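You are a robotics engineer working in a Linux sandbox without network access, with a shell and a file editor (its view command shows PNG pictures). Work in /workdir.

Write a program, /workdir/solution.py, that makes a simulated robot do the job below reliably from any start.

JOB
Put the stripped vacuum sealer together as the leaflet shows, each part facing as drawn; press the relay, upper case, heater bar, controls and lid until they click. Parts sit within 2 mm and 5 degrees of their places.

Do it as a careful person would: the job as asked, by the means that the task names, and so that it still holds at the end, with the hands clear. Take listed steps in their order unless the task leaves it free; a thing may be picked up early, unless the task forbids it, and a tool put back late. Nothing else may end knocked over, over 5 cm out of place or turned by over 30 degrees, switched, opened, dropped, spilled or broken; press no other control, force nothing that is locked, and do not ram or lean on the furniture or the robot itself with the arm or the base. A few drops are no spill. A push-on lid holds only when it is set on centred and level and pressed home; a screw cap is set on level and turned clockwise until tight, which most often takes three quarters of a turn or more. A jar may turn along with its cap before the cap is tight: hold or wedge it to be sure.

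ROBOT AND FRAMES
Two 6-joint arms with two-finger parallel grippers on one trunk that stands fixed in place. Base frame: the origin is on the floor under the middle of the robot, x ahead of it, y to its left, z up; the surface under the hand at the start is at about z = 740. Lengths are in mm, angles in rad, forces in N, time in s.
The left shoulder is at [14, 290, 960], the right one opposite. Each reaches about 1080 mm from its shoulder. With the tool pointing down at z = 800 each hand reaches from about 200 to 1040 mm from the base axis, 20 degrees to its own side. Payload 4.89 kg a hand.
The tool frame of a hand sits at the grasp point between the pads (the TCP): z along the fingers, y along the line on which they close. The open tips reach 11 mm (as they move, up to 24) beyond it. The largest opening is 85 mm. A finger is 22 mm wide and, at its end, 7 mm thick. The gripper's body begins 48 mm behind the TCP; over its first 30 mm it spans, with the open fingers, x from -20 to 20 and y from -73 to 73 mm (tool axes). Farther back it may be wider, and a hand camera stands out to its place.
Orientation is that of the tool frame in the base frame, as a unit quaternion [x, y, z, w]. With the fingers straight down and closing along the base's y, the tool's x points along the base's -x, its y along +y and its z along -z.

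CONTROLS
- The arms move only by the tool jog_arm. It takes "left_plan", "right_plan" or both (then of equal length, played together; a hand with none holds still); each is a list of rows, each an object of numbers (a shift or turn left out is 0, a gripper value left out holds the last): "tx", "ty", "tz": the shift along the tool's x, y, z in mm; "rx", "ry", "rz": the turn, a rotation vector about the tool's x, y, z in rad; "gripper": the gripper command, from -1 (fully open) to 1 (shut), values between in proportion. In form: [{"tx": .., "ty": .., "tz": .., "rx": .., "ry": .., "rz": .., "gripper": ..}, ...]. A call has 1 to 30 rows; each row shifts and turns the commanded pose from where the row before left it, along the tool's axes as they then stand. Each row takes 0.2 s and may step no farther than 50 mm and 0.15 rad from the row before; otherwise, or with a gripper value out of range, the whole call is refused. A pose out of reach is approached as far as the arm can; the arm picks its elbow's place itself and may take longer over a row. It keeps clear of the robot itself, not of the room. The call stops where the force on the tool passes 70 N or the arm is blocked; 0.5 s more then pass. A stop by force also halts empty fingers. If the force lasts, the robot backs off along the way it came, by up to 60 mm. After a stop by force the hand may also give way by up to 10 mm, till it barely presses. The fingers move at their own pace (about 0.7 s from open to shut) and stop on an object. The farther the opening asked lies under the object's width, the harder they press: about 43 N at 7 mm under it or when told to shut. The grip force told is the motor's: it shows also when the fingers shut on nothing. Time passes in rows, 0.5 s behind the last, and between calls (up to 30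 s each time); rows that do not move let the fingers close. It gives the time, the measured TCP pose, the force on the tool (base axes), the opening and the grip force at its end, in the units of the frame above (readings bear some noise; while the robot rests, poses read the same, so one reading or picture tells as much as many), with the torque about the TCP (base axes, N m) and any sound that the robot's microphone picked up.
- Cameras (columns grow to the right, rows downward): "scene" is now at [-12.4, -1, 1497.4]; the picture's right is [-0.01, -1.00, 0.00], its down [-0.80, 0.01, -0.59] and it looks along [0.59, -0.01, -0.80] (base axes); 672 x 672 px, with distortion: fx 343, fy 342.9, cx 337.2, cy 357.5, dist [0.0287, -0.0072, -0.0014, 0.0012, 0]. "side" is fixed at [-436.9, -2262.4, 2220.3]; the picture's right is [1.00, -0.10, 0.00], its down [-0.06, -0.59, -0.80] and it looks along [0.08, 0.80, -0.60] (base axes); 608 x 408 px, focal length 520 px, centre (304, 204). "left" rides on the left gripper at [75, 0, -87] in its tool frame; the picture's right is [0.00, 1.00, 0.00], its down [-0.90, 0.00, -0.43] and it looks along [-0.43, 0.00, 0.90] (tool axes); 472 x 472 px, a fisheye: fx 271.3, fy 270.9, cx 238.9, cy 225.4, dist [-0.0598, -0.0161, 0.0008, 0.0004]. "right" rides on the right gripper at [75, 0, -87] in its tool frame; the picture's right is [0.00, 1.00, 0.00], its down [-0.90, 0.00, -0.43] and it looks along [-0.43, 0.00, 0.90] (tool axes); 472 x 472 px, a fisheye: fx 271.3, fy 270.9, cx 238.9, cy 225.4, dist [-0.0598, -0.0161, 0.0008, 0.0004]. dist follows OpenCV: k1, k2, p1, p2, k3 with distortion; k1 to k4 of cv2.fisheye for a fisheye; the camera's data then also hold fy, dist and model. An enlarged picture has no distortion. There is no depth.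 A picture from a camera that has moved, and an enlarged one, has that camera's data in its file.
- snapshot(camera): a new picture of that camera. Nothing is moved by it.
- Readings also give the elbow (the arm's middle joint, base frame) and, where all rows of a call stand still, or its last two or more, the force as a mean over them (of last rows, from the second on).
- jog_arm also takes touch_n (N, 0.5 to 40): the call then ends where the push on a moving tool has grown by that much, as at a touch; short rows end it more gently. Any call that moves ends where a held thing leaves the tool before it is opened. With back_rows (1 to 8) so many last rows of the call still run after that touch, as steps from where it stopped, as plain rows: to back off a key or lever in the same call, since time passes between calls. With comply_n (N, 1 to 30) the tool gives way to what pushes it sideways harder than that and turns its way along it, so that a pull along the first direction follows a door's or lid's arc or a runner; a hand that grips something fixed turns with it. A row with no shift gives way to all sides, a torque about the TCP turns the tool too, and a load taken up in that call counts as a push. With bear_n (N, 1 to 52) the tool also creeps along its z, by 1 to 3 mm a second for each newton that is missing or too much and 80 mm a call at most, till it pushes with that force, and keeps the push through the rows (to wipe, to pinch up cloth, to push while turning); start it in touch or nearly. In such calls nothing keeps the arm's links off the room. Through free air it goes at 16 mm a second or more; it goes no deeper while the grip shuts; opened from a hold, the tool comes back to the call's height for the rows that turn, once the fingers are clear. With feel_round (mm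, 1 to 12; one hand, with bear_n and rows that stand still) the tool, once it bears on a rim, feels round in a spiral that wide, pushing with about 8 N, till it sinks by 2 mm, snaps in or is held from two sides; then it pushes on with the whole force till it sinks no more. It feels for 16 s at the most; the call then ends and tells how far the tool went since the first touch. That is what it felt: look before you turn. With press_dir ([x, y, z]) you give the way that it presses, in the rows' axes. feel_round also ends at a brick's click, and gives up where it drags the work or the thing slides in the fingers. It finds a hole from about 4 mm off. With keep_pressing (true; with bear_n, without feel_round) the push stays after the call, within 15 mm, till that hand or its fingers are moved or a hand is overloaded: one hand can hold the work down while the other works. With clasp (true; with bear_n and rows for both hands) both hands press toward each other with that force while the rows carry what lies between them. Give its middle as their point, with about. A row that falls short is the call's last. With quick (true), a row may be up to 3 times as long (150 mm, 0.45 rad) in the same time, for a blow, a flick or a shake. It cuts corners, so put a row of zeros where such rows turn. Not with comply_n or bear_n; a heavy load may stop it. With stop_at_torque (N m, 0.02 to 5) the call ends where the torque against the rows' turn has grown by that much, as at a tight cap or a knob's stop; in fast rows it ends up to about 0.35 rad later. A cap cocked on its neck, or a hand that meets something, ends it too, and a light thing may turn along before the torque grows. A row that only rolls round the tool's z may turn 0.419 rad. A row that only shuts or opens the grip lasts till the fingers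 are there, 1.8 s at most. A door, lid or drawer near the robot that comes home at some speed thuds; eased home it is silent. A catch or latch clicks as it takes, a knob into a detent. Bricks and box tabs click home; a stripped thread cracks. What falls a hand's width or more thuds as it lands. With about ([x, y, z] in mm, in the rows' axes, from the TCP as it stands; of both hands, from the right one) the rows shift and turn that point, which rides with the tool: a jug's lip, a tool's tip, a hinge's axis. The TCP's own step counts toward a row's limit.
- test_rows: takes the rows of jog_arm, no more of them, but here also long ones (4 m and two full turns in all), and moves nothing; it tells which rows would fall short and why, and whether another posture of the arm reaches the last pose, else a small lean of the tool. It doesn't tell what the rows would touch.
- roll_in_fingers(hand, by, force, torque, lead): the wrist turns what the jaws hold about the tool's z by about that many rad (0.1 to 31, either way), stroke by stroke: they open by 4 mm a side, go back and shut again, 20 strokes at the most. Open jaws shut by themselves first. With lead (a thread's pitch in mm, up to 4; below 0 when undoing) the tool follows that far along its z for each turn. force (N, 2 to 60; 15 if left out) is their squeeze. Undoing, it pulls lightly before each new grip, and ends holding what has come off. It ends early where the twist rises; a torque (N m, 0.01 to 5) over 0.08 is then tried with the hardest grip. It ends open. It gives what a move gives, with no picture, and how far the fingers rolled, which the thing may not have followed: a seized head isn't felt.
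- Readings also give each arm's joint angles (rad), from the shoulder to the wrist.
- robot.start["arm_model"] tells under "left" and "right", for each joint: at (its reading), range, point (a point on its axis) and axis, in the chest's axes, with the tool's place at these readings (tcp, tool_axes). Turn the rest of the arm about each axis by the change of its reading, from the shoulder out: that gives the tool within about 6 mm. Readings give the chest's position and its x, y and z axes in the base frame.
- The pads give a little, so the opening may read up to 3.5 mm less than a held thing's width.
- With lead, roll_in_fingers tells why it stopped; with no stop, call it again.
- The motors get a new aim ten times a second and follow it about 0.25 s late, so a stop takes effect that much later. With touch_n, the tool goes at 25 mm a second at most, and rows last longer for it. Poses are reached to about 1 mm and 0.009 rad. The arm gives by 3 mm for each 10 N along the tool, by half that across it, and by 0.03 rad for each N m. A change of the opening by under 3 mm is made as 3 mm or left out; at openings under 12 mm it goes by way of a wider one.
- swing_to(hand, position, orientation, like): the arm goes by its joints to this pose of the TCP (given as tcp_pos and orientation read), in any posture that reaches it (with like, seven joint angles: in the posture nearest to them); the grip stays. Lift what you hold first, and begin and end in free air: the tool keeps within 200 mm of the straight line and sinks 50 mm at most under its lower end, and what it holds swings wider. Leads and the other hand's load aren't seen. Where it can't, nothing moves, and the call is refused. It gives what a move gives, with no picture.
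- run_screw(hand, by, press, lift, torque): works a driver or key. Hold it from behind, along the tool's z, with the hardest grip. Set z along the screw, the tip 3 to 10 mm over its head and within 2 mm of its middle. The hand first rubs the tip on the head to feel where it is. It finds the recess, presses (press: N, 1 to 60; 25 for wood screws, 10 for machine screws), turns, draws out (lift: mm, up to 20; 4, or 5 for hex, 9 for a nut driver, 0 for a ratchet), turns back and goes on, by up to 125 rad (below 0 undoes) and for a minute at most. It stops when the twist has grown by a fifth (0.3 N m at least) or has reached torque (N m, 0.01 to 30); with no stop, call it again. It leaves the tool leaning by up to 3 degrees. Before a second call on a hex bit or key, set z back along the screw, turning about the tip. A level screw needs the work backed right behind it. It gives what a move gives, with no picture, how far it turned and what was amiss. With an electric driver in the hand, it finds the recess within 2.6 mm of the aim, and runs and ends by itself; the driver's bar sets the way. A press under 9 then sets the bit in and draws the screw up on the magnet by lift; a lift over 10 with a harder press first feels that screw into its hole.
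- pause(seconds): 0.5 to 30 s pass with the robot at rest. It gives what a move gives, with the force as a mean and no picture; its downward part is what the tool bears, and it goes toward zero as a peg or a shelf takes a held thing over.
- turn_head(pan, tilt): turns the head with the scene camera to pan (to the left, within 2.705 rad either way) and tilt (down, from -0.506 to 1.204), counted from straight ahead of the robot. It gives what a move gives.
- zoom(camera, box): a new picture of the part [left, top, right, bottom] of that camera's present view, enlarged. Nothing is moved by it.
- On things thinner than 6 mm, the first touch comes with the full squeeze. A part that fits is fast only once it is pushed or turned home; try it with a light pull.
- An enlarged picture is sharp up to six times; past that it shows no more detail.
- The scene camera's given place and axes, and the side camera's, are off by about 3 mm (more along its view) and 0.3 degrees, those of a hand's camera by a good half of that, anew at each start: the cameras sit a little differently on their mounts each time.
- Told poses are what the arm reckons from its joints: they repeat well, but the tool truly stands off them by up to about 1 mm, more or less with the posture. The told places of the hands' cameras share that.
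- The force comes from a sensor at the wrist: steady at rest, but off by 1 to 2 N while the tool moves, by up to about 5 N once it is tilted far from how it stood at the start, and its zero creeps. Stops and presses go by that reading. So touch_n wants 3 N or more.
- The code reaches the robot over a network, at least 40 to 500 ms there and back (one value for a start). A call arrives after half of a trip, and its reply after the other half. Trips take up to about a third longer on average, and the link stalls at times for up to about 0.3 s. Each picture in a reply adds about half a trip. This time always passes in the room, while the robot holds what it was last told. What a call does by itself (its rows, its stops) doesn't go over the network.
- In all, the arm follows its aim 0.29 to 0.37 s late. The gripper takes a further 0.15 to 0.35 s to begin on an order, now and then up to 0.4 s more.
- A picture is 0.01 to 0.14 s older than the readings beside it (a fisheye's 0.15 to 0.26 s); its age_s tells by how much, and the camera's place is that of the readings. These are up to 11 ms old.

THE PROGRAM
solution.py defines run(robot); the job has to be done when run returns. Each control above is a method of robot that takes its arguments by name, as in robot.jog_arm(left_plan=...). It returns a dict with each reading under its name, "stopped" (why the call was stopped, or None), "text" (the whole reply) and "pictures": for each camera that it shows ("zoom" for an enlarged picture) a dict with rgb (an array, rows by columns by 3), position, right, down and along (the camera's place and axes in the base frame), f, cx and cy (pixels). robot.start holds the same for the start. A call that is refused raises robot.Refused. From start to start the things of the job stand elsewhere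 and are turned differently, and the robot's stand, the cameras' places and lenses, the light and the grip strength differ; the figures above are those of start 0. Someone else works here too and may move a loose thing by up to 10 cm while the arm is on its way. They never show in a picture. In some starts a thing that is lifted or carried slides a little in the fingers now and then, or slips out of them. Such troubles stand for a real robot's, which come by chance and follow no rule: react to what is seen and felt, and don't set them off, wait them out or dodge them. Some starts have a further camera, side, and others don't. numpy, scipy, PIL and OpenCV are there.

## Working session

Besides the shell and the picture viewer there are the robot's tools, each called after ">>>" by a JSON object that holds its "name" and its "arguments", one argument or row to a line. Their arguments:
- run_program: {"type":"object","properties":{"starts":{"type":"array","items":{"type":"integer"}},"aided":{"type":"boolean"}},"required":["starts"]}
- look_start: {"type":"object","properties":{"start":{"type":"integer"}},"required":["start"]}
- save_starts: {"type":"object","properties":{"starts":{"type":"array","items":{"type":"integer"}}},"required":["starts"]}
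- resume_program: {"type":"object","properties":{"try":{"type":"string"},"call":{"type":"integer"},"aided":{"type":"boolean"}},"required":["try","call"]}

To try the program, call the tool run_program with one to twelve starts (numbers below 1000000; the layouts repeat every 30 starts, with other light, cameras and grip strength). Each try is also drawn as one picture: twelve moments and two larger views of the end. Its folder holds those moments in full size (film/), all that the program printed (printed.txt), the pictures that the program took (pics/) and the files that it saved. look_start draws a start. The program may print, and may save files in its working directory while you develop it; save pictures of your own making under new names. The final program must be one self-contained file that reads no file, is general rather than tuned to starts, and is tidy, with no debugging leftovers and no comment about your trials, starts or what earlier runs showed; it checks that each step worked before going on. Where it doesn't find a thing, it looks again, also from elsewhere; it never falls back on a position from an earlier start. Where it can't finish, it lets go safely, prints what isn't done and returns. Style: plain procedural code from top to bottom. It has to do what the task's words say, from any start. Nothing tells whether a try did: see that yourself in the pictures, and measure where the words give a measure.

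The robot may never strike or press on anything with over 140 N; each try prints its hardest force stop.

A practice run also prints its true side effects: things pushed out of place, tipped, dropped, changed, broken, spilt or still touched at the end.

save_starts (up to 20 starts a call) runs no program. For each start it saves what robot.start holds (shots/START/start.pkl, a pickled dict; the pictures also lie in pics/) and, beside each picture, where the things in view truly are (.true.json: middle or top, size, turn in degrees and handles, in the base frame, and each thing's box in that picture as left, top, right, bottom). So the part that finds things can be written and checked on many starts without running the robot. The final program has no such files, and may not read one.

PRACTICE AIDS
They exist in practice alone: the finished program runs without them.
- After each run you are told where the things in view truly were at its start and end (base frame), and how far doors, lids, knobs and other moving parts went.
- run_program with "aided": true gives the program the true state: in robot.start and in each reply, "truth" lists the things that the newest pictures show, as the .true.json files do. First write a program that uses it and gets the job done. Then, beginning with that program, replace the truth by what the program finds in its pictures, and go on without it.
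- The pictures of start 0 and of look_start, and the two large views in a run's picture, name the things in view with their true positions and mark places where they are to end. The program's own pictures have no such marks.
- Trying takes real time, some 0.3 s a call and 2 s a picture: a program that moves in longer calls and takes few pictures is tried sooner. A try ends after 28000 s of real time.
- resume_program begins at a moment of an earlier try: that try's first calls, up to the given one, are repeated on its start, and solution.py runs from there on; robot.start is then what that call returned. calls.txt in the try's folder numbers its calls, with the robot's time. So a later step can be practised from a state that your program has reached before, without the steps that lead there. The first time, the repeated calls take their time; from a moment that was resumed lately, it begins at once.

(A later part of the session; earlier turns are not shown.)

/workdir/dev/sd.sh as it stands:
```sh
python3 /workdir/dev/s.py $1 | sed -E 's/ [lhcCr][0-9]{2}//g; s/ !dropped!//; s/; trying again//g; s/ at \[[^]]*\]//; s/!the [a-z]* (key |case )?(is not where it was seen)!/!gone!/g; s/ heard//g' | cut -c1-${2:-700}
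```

>>> {"name": "run_program", "arguments": {
  "starts": [0,2,4,8],
  "aided": true
}}

```text
start 0: the program crashed; ended at 0 s after 0 calls; force stops 0; side effects: none; picture: runs/023_start0/film.png
truly, at the start (base frame, mm): lower case middle [542.0, -50.0, 754.0], turned -173.0 degrees; transformer middle [463.0, -365.0, 759.0], turned -179.0 degrees; small pump middle [618.0, -453.0, 757.0], turned -41.0 degrees; air valve middle [508.0, -288.0, 757.0], turned -26.0 degrees; air filter middle [579.0, -276.0, 750.0], turned 5.0 degrees; air pipe middle [823.0, -459.0, 748.0], turned 33.0 degrees; control board middle [760.0, -324.0, 748.0], turned -89.0 degrees; drip tray middle [644.0, 440.0, 747.0], turned 27.0 degrees; oblong gasket middle [779.0, 247.0, 746.0], turned 173.0 degrees; relay middle [700.0, -324.0, 747.0], turned 82.0 degrees; upper case middle [796.0, -44.0, 766.0], turned -89.0 degrees; heater bar middle [632.0, 316.0, 746.0], turned -6.0 degrees; lid catch middle [665.0, -286.0, 746.0], turned 93.0 degrees; lid catch middle [745.0, -414.0, 746.0], turned 51.0 degrees; green key top middle [894.0, -340.0, 747.0], turned 78.0 degrees; orange key top middle [886.0, -403.0, 747.0], turned 154.0 degrees
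truly, at the end (base frame, mm): lower case middle [542.0, -50.0, 754.0], turned -173.0 degrees; transformer middle [463.0, -365.0, 759.0], turned -179.0 degrees; small pump middle [618.0, -453.0, 757.0], turned -41.0 degrees; air valve middle [508.0, -288.0, 757.0], turned -26.0 degrees; air filter middle [579.0, -276.0, 750.0], turned 5.0 degrees; air pipe middle [823.0, -459.0, 748.0], turned 33.0 degrees; control board middle [760.0, -324.0, 748.0], turned -89.0 degrees; drip tray middle [644.0, 440.0, 747.0], turned 27.0 degrees; oblong gasket middle [779.0, 247.0, 746.0], turned 173.0 degrees; relay middle [700.0, -324.0, 747.0], turned 82.0 degrees; upper case middle [796.0, -44.0, 766.0], turned -89.0 degrees; heater bar middle [632.0, 316.0, 746.0], turned -6.0 degrees; lid catch middle [665.0, -286.0, 746.0], turned 93.0 degrees; lid catch middle [745.0, -414.0, 746.0], turned 51.0 degrees; green key top middle [894.0, -340.0, 747.0], turned 78.0 degrees; orange key top middle [886.0, -403.0, 747.0], turned 154.0 degrees
Traceback (most recent call last):
  File "solution.py", line 1837
    def to_do(job):
IndentationError: expected an indented block after 'except' statement on line 1834

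start 2: the program crashed; ended at 0 s after 0 calls; force stops 0; side effects: none; picture: runs/023_start2/film.png
truly, at the start (base frame, mm): lower case middle [578.0, 135.0, 754.0], turned -90.0 degrees; transformer middle [505.0, -67.0, 759.0], turned -108.0 degrees; small pump middle [806.0, -247.0, 757.0], turned 164.0 degrees; air valve middle [591.0, -266.0, 757.0], turned -100.0 degrees; air filter middle [816.0, -172.0, 750.0], turned 21.0 degrees; air pipe middle [754.0, -65.0, 748.0], turned -67.0 degrees; control board middle [466.0, -135.0, 748.0], turned 4.0 degrees; drip tray middle [510.0, 572.0, 747.0], turned 46.0 degrees; oblong gasket middle [466.0, 448.0, 746.0], turned 169.0 degrees; relay middle [653.0, -221.0, 747.0], turned -178.0 degrees; upper case middle [739.0, 151.0, 766.0], turned -89.0 degrees; heater bar middle [751.0, 517.0, 746.0], turned -13.0 degrees; lid catch middle [693.0, -184.0, 746.0], turned -144.0 degrees; lid catch middle [457.0, -359.0, 746.0], turned -166.0 degrees; green key top middle [604.0, -166.0, 747.0], turned 109.0 degrees; orange key top middle [446.0, -235.0, 747.0], turned 41.0 degrees
truly, at the end (base frame, mm): lower case middle [578.0, 135.0, 754.0], turned -90.0 degrees; transformer middle [505.0, -67.0, 759.0], turned -108.0 degrees; small pump middle [806.0, -247.0, 757.0], turned 164.0 degrees; air valve middle [591.0, -266.0, 757.0], turned -100.0 degrees; air filter middle [816.0, -172.0, 750.0], turned 21.0 degrees; air pipe middle [754.0, -65.0, 748.0], turned -67.0 degrees; control board middle [466.0, -135.0, 748.0], turned 4.0 degrees; drip tray middle [510.0, 572.0, 747.0], turned 46.0 degrees; oblong gasket middle [466.0, 448.0, 746.0], turned 169.0 degrees; relay middle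 [653.0, -221.0, 747.0], turned -178.0 degrees; upper case middle [739.0, 151.0, 766.0], turned -89.0 degrees; heater bar middle [751.0, 517.0, 746.0], turned -13.0 degrees; lid catch middle [693.0, -184.0, 746.0], turned -144.0 degrees; lid catch middle [457.0, -359.0, 746.0], turned -166.0 degrees; green key top middle [604.0, -166.0, 747.0], turned 109.0 degrees; orange key top middle [446.0, -235.0, 747.0], turned 41.0 degrees
Traceback (most recent call last):
  File "solution.py", line 1837
    def to_do(job):
IndentationError: expected an indented block after 'except' statement on line 1834

start 4: the program crashed; ended at 0 s after 0 calls; force stops 0; side effects: none; picture: runs/023_start4/film.png
truly, at the start (base frame, mm): lower case middle [519.0, -16.0, 754.0], turned -91.0 degrees; transformer middle [399.0, -158.0, 759.0], turned 114.0 degrees; small pump middle [620.0, -322.0, 757.0], turned -23.0 degrees; air valve middle [338.0, -229.0, 757.0], turned -135.0 degrees; air filter middle [751.0, -340.0, 750.0], turned -89.0 degrees; air pipe middle [625.0, -235.0, 748.0], turned -66.0 degrees; control board middle [859.0, -340.0, 748.0], turned -18.0 degrees; drip tray middle [612.0, 338.0, 747.0], turned 0.0 degrees; oblong gasket middle [596.0, 291.0, 746.0], turned 3.0 degrees; relay middle [511.0, -256.0, 747.0], turned -151.0 degrees; upper case middle [692.0, 2.0, 766.0], turned -91.0 degrees; heater bar middle [506.0, 435.0, 746.0], turned -18.0 degrees; lid catch middle [433.0, -287.0, 746.0], turned 64.0 degrees; lid catch middle [520.0, -199.0, 746.0], turned -24.0 degrees; green key top middle [558.0, -434.0, 747.0], turned -14.0 degrees; orange key top middle [606.0, -384.0, 747.0], turned -177.0 degrees
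truly, at the end (base frame, mm): lower case middle [519.0, -16.0, 754.0], turned -91.0 degrees; transformer middle [399.0, -158.0, 759.0], turned 114.0 degrees; small pump middle [620.0, -322.0, 757.0], turned -23.0 degrees; air valve middle [338.0, -229.0, 757.0], turned -135.0 degrees; air filter middle [751.0, -340.0, 750.0], turned -89.0 degrees; air pipe middle [625.0, -235.0, 748.0], turned -66.0 degrees; control board middle [859.0, -340.0, 748.0], turned -18.0 degrees; drip tray middle [612.0, 338.0, 747.0], turned 0.0 degrees; oblong gasket middle [596.0, 291.0, 746.0], turned 3.0 degrees; relay middle [511.0, -256.0, 747.0], turned -151.0 degrees; upper case middle [692.0, 2.0, 766.0], turned -91.0 degrees; heater bar middle [506.0, 435.0, 746.0], turned -18.0 degrees; lid catch middle [433.0, -287.0, 746.0], turned 64.0 degrees; lid catch middle [520.0, -199.0, 746.0], turned -24.0 degrees; green key top middle [558.0, -434.0, 747.0], turned -14.0 degrees; orange key top middle [606.0, -384.0, 747.0], turned -177.0 degrees
Traceback (most recent call last):
  File "solution.py", line 1837
    def to_do(job):
IndentationError: expected an indented block after 'except' statement on line 1834

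start 8: the program crashed; ended at 0 s after 0 calls; force stops 0; side effects: none; picture: runs/023_start8/film.png
truly, at the start (base frame, mm): lower case middle [512.0, 51.0, 754.0], turned 31.0 degrees; transformer middle [630.0, -194.0, 759.0], turned 19.0 degrees; small pump middle [741.0, -320.0, 757.0], turned 16.0 degrees; air valve middle [736.0, -152.0, 757.0], turned -128.0 degrees; air filter middle [540.0, -113.0, 750.0], turned -178.0 degrees; air pipe middle [730.0, -221.0, 748.0], turned 95.0 degrees; control board middle [609.0, -300.0, 748.0], turned 180.0 degrees; drip tray middle [717.0, 391.0, 747.0], turned -3.0 degrees; oblong gasket middle [720.0, 504.0, 746.0], turned -177.0 degrees; relay middle [817.0, -351.0, 747.0], turned -28.0 degrees; upper case middle [793.0, 35.0, 766.0], turned -90.0 degrees; heater bar middle [759.0, 436.0, 746.0], turned -4.0 degrees; lid catch middle [905.0, -216.0, 746.0], turned 18.0 degrees; lid catch middle [966.0, -227.0, 746.0], turned -177.0 degrees; green key top middle [775.0, -166.0, 747.0], turned 113.0 degrees; orange key top middle [923.0, -289.0, 747.0], turned -6.0 degrees
truly, at the end (base frame, mm): lower case middle [512.0, 51.0, 754.0], turned 31.0 degrees; transformer middle [630.0, -194.0, 759.0], turned 19.0 degrees; small pump middle [741.0, -320.0, 757.0], turned 16.0 degrees; air valve middle [736.0, -152.0, 757.0], turned -128.0 degrees; air filter middle [540.0, -113.0, 750.0], turned -178.0 degrees; air pipe middle [730.0, -221.0, 748.0], turned 95.0 degrees; control board middle [609.0, -300.0, 748.0], turned 180.0 degrees; drip tray middle [717.0, 391.0, 747.0], turned -3.0 degrees; oblong gasket middle [720.0, 504.0, 746.0], turned -177.0 degrees; relay middle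 [817.0, -351.0, 747.0], turned -28.0 degrees; upper case middle [793.0, 35.0, 766.0], turned -90.0 degrees; heater bar middle [759.0, 436.0, 746.0], turned -4.0 degrees; lid catch middle [905.0, -216.0, 746.0], turned 18.0 degrees; lid catch middle [966.0, -227.0, 746.0], turned -177.0 degrees; green key top middle [775.0, -166.0, 747.0], turned 113.0 degrees; orange key top middle [923.0, -289.0, 747.0], turned -6.0 degrees
Traceback (most recent call last):
  File "solution.py", line 1837
    def to_do(job):
IndentationError: expected an indented block after 'except' statement on line 1834
```

```bash
cd /workdir; sed -i 's/ \[lhcC\]\[0-9\]{2}/ [lhcCr][0-9]{2}/' dev/sd.sh; bash dev/sd.sh 023 400 | grep -E '^#|!|end'
```

```text
# 023_start0Traceback (most recent call last):
  File "/workdir/dev/s.py", line 4, in <module>
    for l in open(d+'/log.txt'):
             ~~~~^^^^^^^^^^^^^^
FileNotFoundError: [Errno 2] No such file or directory: '/workdir/runs/023_start0/log.txt'
```

```bash
cd /workdir; cat dev/dropbuild.sh; cat dev/build.sh; cat dev/drop.py; wc -l src/*.py
```

```text
#!/bin/bash
# dropbuild.sh 'SEED=1;TIMES=1;...'  (append the drop harness to solution.py)
cd /workdir; sed -i "/; trying again/d" solution.py
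(echo "DROP_KINDS=[s['kind'] for s in SEATS];SEED=1;TIMES=1;LOWER=0.1;FROM=0.15"; echo "$1"; cat dev/drop.py) >> solution.py
#!/bin/bash
cd /workdir; cat src/*.py > solution.py
if [ "$1" != final ]; then cat dev/hook.py >> solution.py; [ -n "$1" ] && echo "$1" >> solution.py; fi
python3 -m pyflakes solution.py 2>/dev/null | head; python3 -m py_compile solution.py

# dev only: let each part fall once during its real carry, to exercise the recovery
_bo = bring_over; _dropped = {}; _jog0 = jog; _arm = {}
def jog(job, hand, rows, **o):
    if not _arm.get('on') or len(rows) < 5:
        return _jog0(job, hand, rows, **o)
    if _arm['skip']:
        _arm['skip'] -= 1
        return _jog0(job, hand, rows, **o)
    _arm['on'] = False
    k = int(_arm['u'] * (len(rows) - 3))
    rows = [dict(r) for r in rows[:k + 3]]
    rows[k].update(finger_row(job['load']['span'] + 9))
    _jog0(job, hand, rows, **o)
    _log(' HITCH DROP %s at %s' % ('case' if gaps(job['built'], job['case']['pose'], here(job, hand)[:3, 3] * (1, 1, 0) + 750 * UP) < 0 else 'table', here(job, hand)[:3, 3].round()))
    _jog0(job, hand, [dict(tz=-35)] * 2); grip(job, hand, 0)
    raise Hitch('dropped')
def bring_over(job, seat):
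    n = len(job['done'])
    if _dropped.get(n, 0) < TIMES and seat['kind'] in DROP_KINDS:
        _dropped[n] = _dropped.get(n, 0) + 1
        rng = np.random.default_rng(n + 100 * SEED + 1000 * _dropped[n] + int(job['case']['pose'][0, 3]))
        _arm.update(on=True, skip=int(rng.random() < LOWER), u=rng.uniform(FROM, 1))
    try:
        return _bo(job, seat)
    finally:
        _arm['on'] = False
  331 src/a_geom.py
  108 src/b_parts.py
  248 src/c_find.py
  233 src/d_hand.py
  279 src/e_table.py
  350 src/f_pick.py
  308 src/g_seat.py
 1857 total
```

```bash
cd /workdir; cat src/a_geom.py src/b_parts.py
```

```text
from functools import lru_cache

import cv2
import numpy as np
from scipy.spatial.transform import Rotation

# ---------------------------------------------------------------- poses


def spin(vector):
    return Rotation.from_rotvec(np.asarray(vector, float)).as_matrix()


def spin_of(matrix):
    return Rotation.from_matrix(matrix[:3, :3]).as_rotvec()


def pose(place=(0, 0, 0), axes=None):
    result = np.eye(4)
    result[:3, 3] = place
    if axes is not None:
        result[:3, :3] = axes
    return result


def flat(x, y, z, yaw=0.0):
    return pose((x, y, z), spin((0, 0, yaw)))


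def carry(frame, points):
    return np.asarray(points, float) @ frame[:3, :3].T + frame[:3, 3]


def unit(vectors):
    return vectors / np.maximum(np.linalg.norm(vectors, axis=-1, keepdims=True), 1e-9)


def wrap(angle):
    return (angle + np.pi) % (2 * np.pi) - np.pi


inverse = np.linalg.inv
UP = np.array([0.0, 0, 1])

# ---------------------------------------------------------------- shapes
# A shape is a list of pieces. A piece has bounding planes (it hides what lies behind it), edges, or both.
# An edge is a row: its two ends, the normals of its two faces, and 1 where it shows as a crease.


def prism(rings, colour=None, drawn=True):
    """A convex solid through a stack of equally long, anticlockwise rings of points."""
    rings = np.asarray(rings, float)
    after = np.roll(rings, -1, 1)
    count = rings.shape[1]
    sides = unit(np.cross(after[:-1] - rings[:-1] + after[1:] - rings[1:], rings[1:] - rings[:-1]))
    axis = unit(np.cross(rings[0, 1] - rings[0, 0], rings[0, 2] - rings[0, 1]))
    caps = np.tile(axis, (1, count, 1))
    layers = np.concatenate([-caps, sides, caps])
    around = np.concatenate([rings, after, layers[:-1], layers[1:]], -1).reshape(-1, 12)
    upward = np.concatenate([rings[:-1], rings[1:], np.roll(sides, 1, 1), sides], -1).reshape(-1, 12)
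    edges = np.vstack([around, upward])
    edges = np.column_stack([edges, (edges[:, 6:9] * edges[:, 9:12]).sum(1) < 0.8])
    normals = np.vstack([sides.reshape(-1, 3), -axis, axis])
    anchors = np.vstack([rings[:-1].reshape(-1, 3), rings[0, 0], rings[-1, 0]])
    return dict(planes=np.column_stack([normals, (normals * anchors).sum(1)]), corners=rings.reshape(-1, 3),
                edges=edges if drawn else edges[:0], colour=colour)


def oblong(x, y, length, width, z, cut=0.0):
    a, b = length / 2, width / 2
    if not cut:
        return [(x + a, y - b, z), (x + a, y + b, z), (x - a, y + b, z), (x - a, y - b, z)]
    return [(x + u, y + v, z) for u, v in ((a, cut - b), (a, b - cut), (a - cut, b), (cut - a, b),
                                           (-a, b - cut), (-a, cut - b), (cut - a, -b), (a - cut, -b))]


def block(x, y, length, width, low, high, colour=None, foot=0.0, head=0.0, cut=0.0, drawn=True):
    """An upright box, with chamfers round its foot and head and on its upright edges."""
    steps = ([(low, foot)] if foot else []) + [(low + foot, 0), (high - head, 0)] + ([(high, head)] if head else [])
    return prism([oblong(x, y, length - 2 * i, width - 2 * i, z, cut) for z, i in steps], colour, drawn)


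def drum(x, y, steps, colour=None, lying=False):
    """A round solid through (height, radius) steps; a lying one has its axis along x, at (y, z) = (x, y)."""
    turns = np.arange(32) * np.pi / 16
    rings = np.array([np.column_stack([x + r * np.cos(turns), y + r * np.sin(turns), z + 0 * turns])
                      for z, r in steps])
    return prism(rings[..., [2, 0, 1]] if lying else rings, colour)


def lines(points, closed=True, normal=(0, 0, 1)):
    points = np.asarray(points, float)
    ends = np.column_stack([points, np.roll(points, -1, 0)])[:None if closed else -1]
    return dict(edges=np.column_stack([ends, np.tile([*normal, *normal, 1], (len(ends), 1))]))


def circle(x, y, z, radius):
    turns = np.arange(16) * np.pi / 8
    return lines(np.column_stack([x + radius * np.cos(turns), y + radius * np.sin(turns), z + 0 * turns]))


def slab(x, y, length, width, low, high, holes, colour=None):
    """The hiding pieces of a plate with holes (x, y, length, width) right through it."""
    cuts = sorted({y - width / 2, y + width / 2} | {h[1] + s * h[3] / 2 for h in holes for s in (-1, 1)})
    pieces = []
    for near, far in zip(cuts, cuts[1:]):
        crossed = sorted(h for h in holes if abs((near + far) / 2 - h[1]) < h[3] / 2)
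        ends = [x - length / 2] + [h[0] + s * h[2] / 2 for h in crossed for s in (-1, 1)] + [x + length / 2]
        pieces += [block((a + b) / 2, (near + far) / 2, b - a, far - near, low, high, colour, drawn=False)
                   for a, b in zip(ends[::2], ends[1::2])]
    return pieces


def recess(x, y, length, width, low, high):
    return [lines(oblong(x, y, length, width, z)) for z in (low, high)]


def hollow(x, y, length, width, inner_length, inner_width, low, high, colour=None, floor=None):
    """Four walls round a hole."""
    return ([dict(edges=block(x, y, length, width, low, high)['edges'])]
            + recess(x, y, inner_length, inner_width, low if floor is None else floor, high)
            + slab(x, y, length, width, low, high, [(x, y, inner_length, inner_width)], colour))


def moved(piece, by):
    result = dict(piece, edges=piece['edges'] + np.r_[by, by, np.zeros(7)])
    if 'planes' in piece:
        normals = piece['planes'][:, :3]
        result.update(corners=piece['corners'] + by,
                      planes=np.column_stack([normals, piece['planes'][:, 3] + normals @ by]))
    return result


def shape(pieces):
    """Join the pieces and set points along their edges; those on long edges count for less."""
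    solids = [p for p in pieces if 'planes' in p]
    edges = np.vstack([p['edges'] for p in pieces])
    lengths = np.linalg.norm(edges[:, 3:6] - edges[:, :3], axis=1)
    counts = np.maximum(np.round(lengths / np.clip(lengths / 8, 1.3, 5)), 1).astype(int)
    index = np.repeat(np.arange(len(edges)), counts)
    share = np.concatenate([(np.arange(n) + 0.5) / n for n in counts])
    rows = edges[index]
    corners = np.vstack([edges[:, :3], edges[:, 3:6]] + [p['corners'] for p in solids])
    return dict(edges=edges, index=index, share=share, solids=solids, corners=corners,
                points=rows[:, :3] + share[:, None] * (rows[:, 3:6] - rows[:, :3]),
                ways=unit(rows[:, 3:6] - rows[:, :3]), faces=rows[:, 6:12].reshape(-1, 2, 3),
                crease=rows[:, 12] > 0, weight=np.minimum(lengths / 1.3, np.sqrt(12 / lengths)).clip(0, 1)[index],
                planes=np.vstack([p['planes'] for p in solids]),
                starts=np.cumsum([0] + [len(p['planes']) for p in solids[:-1]]),
                middle=(corners.min(0) + corners.max(0)) / 2, size=np.ptp(corners, axis=0))


def box_points(middle, size, spacing):
    steps = [np.linspace(-0.5, 0.5, int(extent / spacing) + 2) for extent in size]
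    shares = np.stack(np.meshgrid(*steps), -1).reshape(-1, 3)
    return middle + size * shares[np.abs(shares).max(1) == 0.5]


def box_corners(model, frame, margin=0):
    return carry(frame, box_points(model['middle'], model['size'] + 2 * margin, 1e3))


def strike(model, origins, rays, swell=0.0):
    """How far each ray runs before it enters each solid of the model; infinite where it misses."""
    normals, offsets = model['planes'][:, :3], model['planes'][:, 3]
    rate = rays @ normals.T
    reach = (offsets + swell - origins @ normals.T) / np.where(np.abs(rate) < 1e-9, 1e-9, rate)
    enter = np.maximum(np.maximum.reduceat(np.where(rate <= -1e-9, reach, 0), model['starts'], 1), 0)
    leave = np.minimum.reduceat(np.where(rate > -1e-9, reach, 1e9), model['starts'], 1)
    return np.where(leave > enter + 0.02, enter, np.inf)


def hidden(model, frame, points, eye):
    back = inverse(frame)
    points = carry(back, points)
    return np.isfinite(strike(model, points, unit(carry(back, eye) - points), -0.05)).any(1)


def in_sight(model, frame, eye, others=(), among=True):
    """The indices of the model's edge points that an eye sees, past the other (model, frame) pairs."""
    local = carry(inverse(frame), eye)
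    facing = np.einsum('ijk,ik->ij', model['faces'], local - model['points']) > 0
    seen = np.flatnonzero(among & ((facing[:, 0] != facing[:, 1]) | (model['crease'] & facing.any(1))))
    for other, place in [(model, frame), *others]:
        seen = seen[~hidden(other, place, carry(frame, model['points'][seen]), eye)]
    return seen


# ---------------------------------------------------------------- fitting shapes to pictures
# A view holds a picture without distortion: image, f, centre and the camera's frame.

SCATTER = (np.arange(5000)[:, None] * 1.1127757 ** -np.arange(1.0, 7) + 0.5) % 1 - 0.5


def project(view, points):
    local = carry(inverse(view['frame']), points)
    return view['f'] * local[..., :2] / np.maximum(local[..., 2:], 1) + view['centre']


def sample(image, pixels):
    grid = pixels.astype(np.float32).reshape(len(pixels), -1, 2)
    found = cv2.remap(image, grid, None, cv2.INTER_LINEAR, borderMode=cv2.BORDER_REPLICATE)
    return found.reshape(pixels.shape[:-1] + image.shape[2:])


def look_up(image, pixels):
    x, y = np.moveaxis(np.clip(np.round(pixels), 0, np.array(image.shape[1::-1]) - 1).astype(int), -1, 0)
    return image[y, x]


def within(view, pixels):
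    return ((pixels > 4) & (pixels < np.array(view['image'].shape[1::-1]) - 5)).all(-1)


def edges_in(view, model, frame, others=()):
    """The visible edge points that lie within the picture: indices, places, pixels and pixel normals."""
    points = carry(frame, model['points'])
    pixels = project(view, points)
    seen = in_sight(model, frame, view['frame'][:3, 3], others, within(view, pixels))
    along = project(view, points[seen] + model['ways'][seen] @ frame[:3, :3].T) - pixels[seen]
    return seen, points[seen], pixels[seen], unit(along)[:, ::-1] * (1, -1)


def contrast(view, pixels, normals, reach):
    """How clear an edge there is, from 0 to 1, at each whole pixel across the given edge points."""
    across = np.arange(-reach - 2, reach + 3)[None, :, None, None] * normals[:, None, None]
    along = np.array([-3, -1.5, 0, 1.5, 3])[None, None, :, None] * (normals[:, ::-1] * (1, -1))[:, None, None]
    profile = sample(view['image'], pixels[:, None, None] + across + along).mean(2)
    slope = np.linalg.norm(profile[:, 2:] - profile[:, :-2], axis=-1)
    before, here, after = slope[:, :-2], slope[:, 1:-1], slope[:, 2:]
    peak = (here >= before) & (here > after)
    offset = np.arange(-reach, reach + 1) + 0.5 * (after - before) / np.maximum(2 * here - before - after, 1e-6)
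    return np.where(peak, here ** 2 / (here ** 2 + view['grain'] ** 2), 0), np.where(peak, offset, 0)


def match(view, pixels, normals, spread):
    """For each edge point, the offset of the likeliest edge in the picture and the trust in it."""
    clear, offset = contrast(view, pixels, normals, int(2.5 * spread) + 1)
    merit = clear * np.exp(-0.5 * (offset / spread) ** 2)
    best = (np.arange(len(pixels)), merit.argmax(1))
    return offset[best], merit[best]


def pull(view, points, normals, pivot):
    """How far each edge point moves across its edge, in pixels, for a shift in space and a turn about the pivot."""
    local = carry(inverse(view['frame']), points)
    slope = np.column_stack([normals, -(normals * local[:, :2]).sum(1) / local[:, 2]])
    rows = (slope * view['f'] / local[:, 2:]) @ view['frame'][:3, :3].T
    return np.column_stack([rows, np.cross(points - pivot, rows)])


def nudge(frame, pivot, step):
    turn = spin(step[3:])
    return pose(pivot + step[:3] - turn @ pivot, turn) @ frame


def camera_frame(picture):
    return pose(picture['position'], spin(spin_of(np.column_stack([picture[k] for k in ('right', 'down', 'along')]))))


def make_view(picture, frame):
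    image = cv2.GaussianBlur((picture['rgb'].astype(np.float32) + 8) ** 0.7, (0, 0), 0.8)
    slope = np.linalg.norm(cv2.blur(image[:, 2:] - image[:, :-2], (1, 7)), axis=-1)
    return dict(frame=frame, f=picture['f'], centre=np.array([picture['cx'], picture['cy']]) - 0.5,
                rgb=picture['rgb'], image=image, grain=3.5 * float(np.percentile(slope, 40)) + 0.1)


def pixel_size(view, point):
    return carry(inverse(view['frame']), point)[2] / view['f']


def fit(views, model, frame, doubt, spreads, others=(), axes=np.eye(3)):
    """Draw a pose onto the pictures' edges. Doubt is how far it may shift along and turn about the axes.
    Gives the pose and the share of its edges that the pictures bear out."""
    first, merit = frame, 0.0
    basis = np.kron(np.eye(2), axes)
    stiffness = basis @ np.diag(np.asarray(doubt, float) ** -2) @ basis.T
    for spread in spreads:
        pivot = carry(frame, model['middle'])
        normal = stiffness.copy()
        drive = stiffness @ np.r_[carry(first, model['middle']) - pivot, spin_of(first @ inverse(frame))]
        merits, weights = [], []
        for view in views:
            seen, points, pixels, normals = edges_in(view, model, frame, others)
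            if len(seen) < 4:
                continue
            size = pixel_size(view, points.mean(0))
            blur = max(spread / size, 1.1)
            offsets, trust = match(view, pixels, normals, blur)
            rows = pull(view, points, normals, pivot)
            weight = trust * model['weight'][seen] / blur ** 2
            normal += rows.T @ (rows * weight[:, None])
            drive += rows.T @ (weight * offsets)
            merits.append(trust)
            weights.append(model['weight'][seen])
        if not merits:
            return frame, 0.0
        merit = float(np.average(np.concatenate(merits), weights=np.concatenate(weights)))
        frame = nudge(frame, pivot, np.linalg.solve(normal, drive))
    return frame, merit


def scan(views, model, frame, reach, leeway, others, axes):
    """Of many poses within reach (shifts along and turns about the axes), the few whose edges match best."""
    pivot = carry(frame, model['middle'])
    steps = 2 * SCATTER * reach @ np.kron(np.eye(2), axes).T
    scores = np.zeros(len(steps))
    for view in views:
        seen, points, pixels, normals = edges_in(view, model, frame, others)
        some = slice(None, None, len(seen) // 700 + 1)
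        if len(seen) >= 4:
            offsets = np.round(pull(view, points[some], normals[some], pivot) @ steps.T).astype(int).clip(-120, 120)
            most, blur = np.abs(offsets).max() + 2, max(leeway / pixel_size(view, points.mean(0)), 0.8)
            clear = contrast(view, pixels[some], normals[some], most)[0]
            eased = np.max([np.roll(clear, k, 1) * np.exp(-0.5 * (k / blur) ** 2)
                            for k in range(-int(2.5 * blur), int(2.5 * blur) + 1)], 0)
            scores += model['weight'][seen][some] @ np.take_along_axis(eased, offsets + most, 1)
    corners, found = box_corners(model, np.eye(4)), []
    for step in steps[np.argsort(-scores * (1 - 0.02 * (SCATTER ** 2).sum(1)))[:150]]:
        tried = nudge(frame, pivot, step)
        if len(found) < 3 and all(np.abs(carry(tried - other, corners)).max() > 3 * leeway for other in found):
            found.append(tried)
    return found


def refine(views, model, frame, reach, others=(), axes=np.eye(3)):
    """The pose within reach of a given one that the views bear out best, and the share of its edges that they show."""
    reach = np.asarray(reach, float)
    doubt = np.maximum(reach, 1e-4) / 2
    return max((fit(views, model, start, doubt, (0.6, 0.45, 0.35, 0.25, 0.2, 0.15, 0.12), others, axes)
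                for start in scan(views, model, frame, reach, 0.45, others, axes)), key=lambda entry: entry[1])


# ---------------------------------------------------------------- the sealer's parts
# Each part has its origin in the middle of its foot. In a case, x runs to the right and y to the rear.

FLOOR, DECK, RIDGE = 6.0, 22.0, 42.0
POCKETS = [(-94, 40, 46, 36), (0, 40, 84, 28), (90, 40, 22, 18), (100, -25, 18, 18), (48, -25, 20, 15)]
RIDGE_HOLES = [(-30, 42, 44.8, 20.8)] + [(x, 42, 20.8, 14.8) for x in (32, 67, 102)]
DECK_HOLES = [(0, -55, 200.8, 10.8)] + [(s * x, y, a, b) for s in (-1, 1) for x, y, a, b in
                                        ((85, 7, 15, 7), (111, -30, 5.8, 12.8), (129, -30, 12.8, 24.8))]


def lower_case():
    pieces = hollow(0, 0, 280, 132, 274.4, 126.4, 0, 20, 'dark', FLOOR) + [
        block(0, 0, 280, 132, 0, FLOOR, 'dark', drawn=False)]
    for x, y, length, width in POCKETS:
        pieces += [dict(edges=block(x, y, length + 6.8, width + 6.8, FLOOR, 12)['edges']),
                   lines(oblong(x, y, length + 3, width + 3, 12)),
                   *recess(x, y, length + 0.8, width + 0.8, FLOOR, 11),
                   *slab(x, y, length + 6.8, width + 6.8, FLOOR, 11.5, [(x, y, length + 2, width + 2)],
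                         'white' if x == 48 else 'dark')]
    for s in (-1, 1):
        pieces += [drum(-52 + 42 * s, -25 + 11 * s, [(FLOOR, 4.8), (11, 4.8)], 'dark'),
                   drum(-52 + 42 * s, -25 + 11 * s, [(11, 2), (17, 2), (19, 0.6)], 'dark'),
                   drum(-52 + 42 * s, -25 - 11 * s, [(FLOOR, 3.8), (11, 3.8)], 'dark')]
        pieces += [prism([oblong(133 * s, y, a, a, z) for a, z in ((8, FLOOR), (8, 23), (3, 28))], 'dark')
                   for y in (-59, 59)]
    return pieces


def upper_case():
    outline = [(-66, 0), (-66, DECK), (15, DECK), (15, RIDGE), (66, RIDGE), (66, 0)]
    wide, narrow = (0, -21, 200.8, 36.8), (0, -21, 180.8, 16.8)
    pieces = [block(0, 0, 280, 132, 0, DECK - 8, 'white', drawn=False), lines(oblong(0, 0, 280, 132, 0)),
              drum(-97, 42, [(RIDGE, 3), (51, 3), (52, 2)], 'white')]
    pieces += [lines([(140 * s, y, z) for y, z in outline], False, (0.7 * s, 0, 0.7)) for s in (-1, 1)]
    pieces += [lines([(-140, y, z), (140, y, z)], False) for y, z in outline[1:-1]]
    pieces += [edge for hole in RIDGE_HOLES for edge in recess(*hole, RIDGE - 6, RIDGE)]
    pieces += [edge for hole in DECK_HOLES for edge in recess(*hole, DECK - 8, DECK)]
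    return (pieces + recess(*wide, DECK - 4, DECK) + recess(*narrow, DECK - 8, DECK - 4)
            + slab(0, 0, 280, 132, DECK - 8, DECK - 4, DECK_HOLES + [narrow], 'white')
            + slab(0, 0, 280, 132, DECK - 4, DECK, DECK_HOLES + [wide], 'white')
            + slab(0, 40.5, 280, 51, DECK, RIDGE, RIDGE_HOLES, 'white')
            + [block(0, 40.5, 280, 51, DECK, RIDGE - 6, 'white', drawn=False)])


def rounded(piece):
    """A piece with soft edges, of which only the outline shows."""
    return dict(piece, edges=piece['edges'] * np.r_[np.ones(12), 0])


def nipple(x, low):
    return drum(x, 0, [(low, 2.5), (34, 2.5), (35, 1.5)])


def both(make):
    return make(-1) + make(1)


def lid():
    return [rounded(block(0, 0, 233.2, 56.2, 14.2, 25.4, 'dark', 1.7, 1.7, 1.7))] + both(lambda s: [
        rounded(block(85 * s, 33, 13.4, 14, 15.4, 22.4, 'dark', 0.8, 0.8, 0.8)),
        block(85 * s, 37.3, 14, 6, 0, 16.4, 'dark', 0.8), block(111 * s, 0.5, 5, 12, 0, 14.2, 'dark', 0.8)])


def key(colour):
    top = np.array(oblong(0, 0, 19.6, 13.6, 13.8))
    return [rounded(block(0, 0, 20, 14, 0, 14, colour, 1.2, 0.5, 0.6))] + [
        lines([start, end], False, unit(np.cross(end - start, UP))) for start, end in zip(top, np.roll(top, -1, 0))]


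def gasket(squash=1.0):
    return hollow(0, 0, 199.4, 35.4 * squash, 186, 22 * squash, 0, 11.8, 'black')


SHAPES = {
    'lower case': lower_case(),
    'upper case': upper_case(),
    'valve': [block(0, 0, 22, 18, 0, 26.5, 'red', 1.2), block(0, 0, 22.2, 18.2, 11.5, 17, 'orange'), nipple(0, 26.5)],
    'pump': [block(0, 0, 84, 28, 0, 5, 'black', 1.2), block(27, 0, 30, 27.6, 5, 27, 'black', head=0.6),
             drum(0, 17.3, [(-38.6, 12.4), (12, 12.4)], 'metal', True), nipple(30, 27)],
    'transformer': [block(0, 0, 46, 36, 0, 8.5, 'black', 1.2), block(0, 0, 46, 17.6, 8.5, 38, 'dark'),
                    block(0, 0, 29.4, 35.6, 9, 33, 'yellow', 1.3, 1.3, 1.3)],
    'pipe': [drum(0, 12, [(-30, 5), (30, 5)], 'teal', True)] + both(
        lambda s: [drum(30 * s, 0, [(0, 6.5), (17, 6.5)], 'teal')]),
    'filter': [drum(0, 0, [(0, 7.8), (1.2, 9), (20, 9)], 'cream')],
    'relay': [block(0, 0, 20, 15, 0, 20, 'purple', 1.2)],
    'board': [block(0, 0, 100, 36, 0, 1.6, 'green'), block(0, 0, 24, 24, 1.6, 16, 'green')] + both(lambda s: [
        circle(42 * s, 11 * s, 1.6, 2.5), drum(30 * s, -8 * s, [(1.6, 4), (12.6, 4)], 'black'),
        block(24 * s, 8 * s, 10, 6, 1.6, 2.4, 'black')]),
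    'tray': [dict(edges=rounded(block(0, 0, 180, 16, 0, 14, None, 0.8, 0.7))['edges']),
             lines(oblong(0, 0, 173.2, 10.4, 13.4)),
             *slab(0, 0, 178.6, 14.6, 0.8, 13.5, [(0, 0, 174.8, 10.8)], 'sky'),
             block(0, 0, 178, 14, 0, 2, 'sky', drawn=False)],
    'heater': [block(0, 0, 200, 10, 0, 12, 'brown', 0.8), block(0, 0, 194, 2.8, 12, 12.1)],
    'gasket': gasket(),
    'knob': [drum(0, 0, [(0, 10.8), (1.2, 12), (14, 12)], 'metal')],
    'catch': [block(0, 0, 12, 24, 0, 18, 'grey', 1.2, 0.5, 0.5)],
    'display': [block(0, 0, 44, 20, 0, 14, 'black', 1.2), block(0, 0, 36, 14, 14, 14.1, 'wine')],
    'green key': key('green'),
    'orange key': key('orange'),
    'blue key': key('blue'),
    'lid': lid(),
}
SYMMETRY = {'lower case': 1, 'upper case': 1, 'pump': 1, 'lid': 1, 'filter': 32, 'knob': 32}
PLAIN = ('relay', 'catch', 'filter', 'knob', 'green key', 'orange key', 'blue key')  # only a chamfer marks the foot
SAME_FROM_ABOVE = PLAIN + ('pipe',)  # whether they stand on their foot or on their head
MODELS = {kind: dict(shape(pieces), kind=kind, symmetry=SYMMETRY.get(kind, 2)) for kind, pieces in SHAPES.items()}
```

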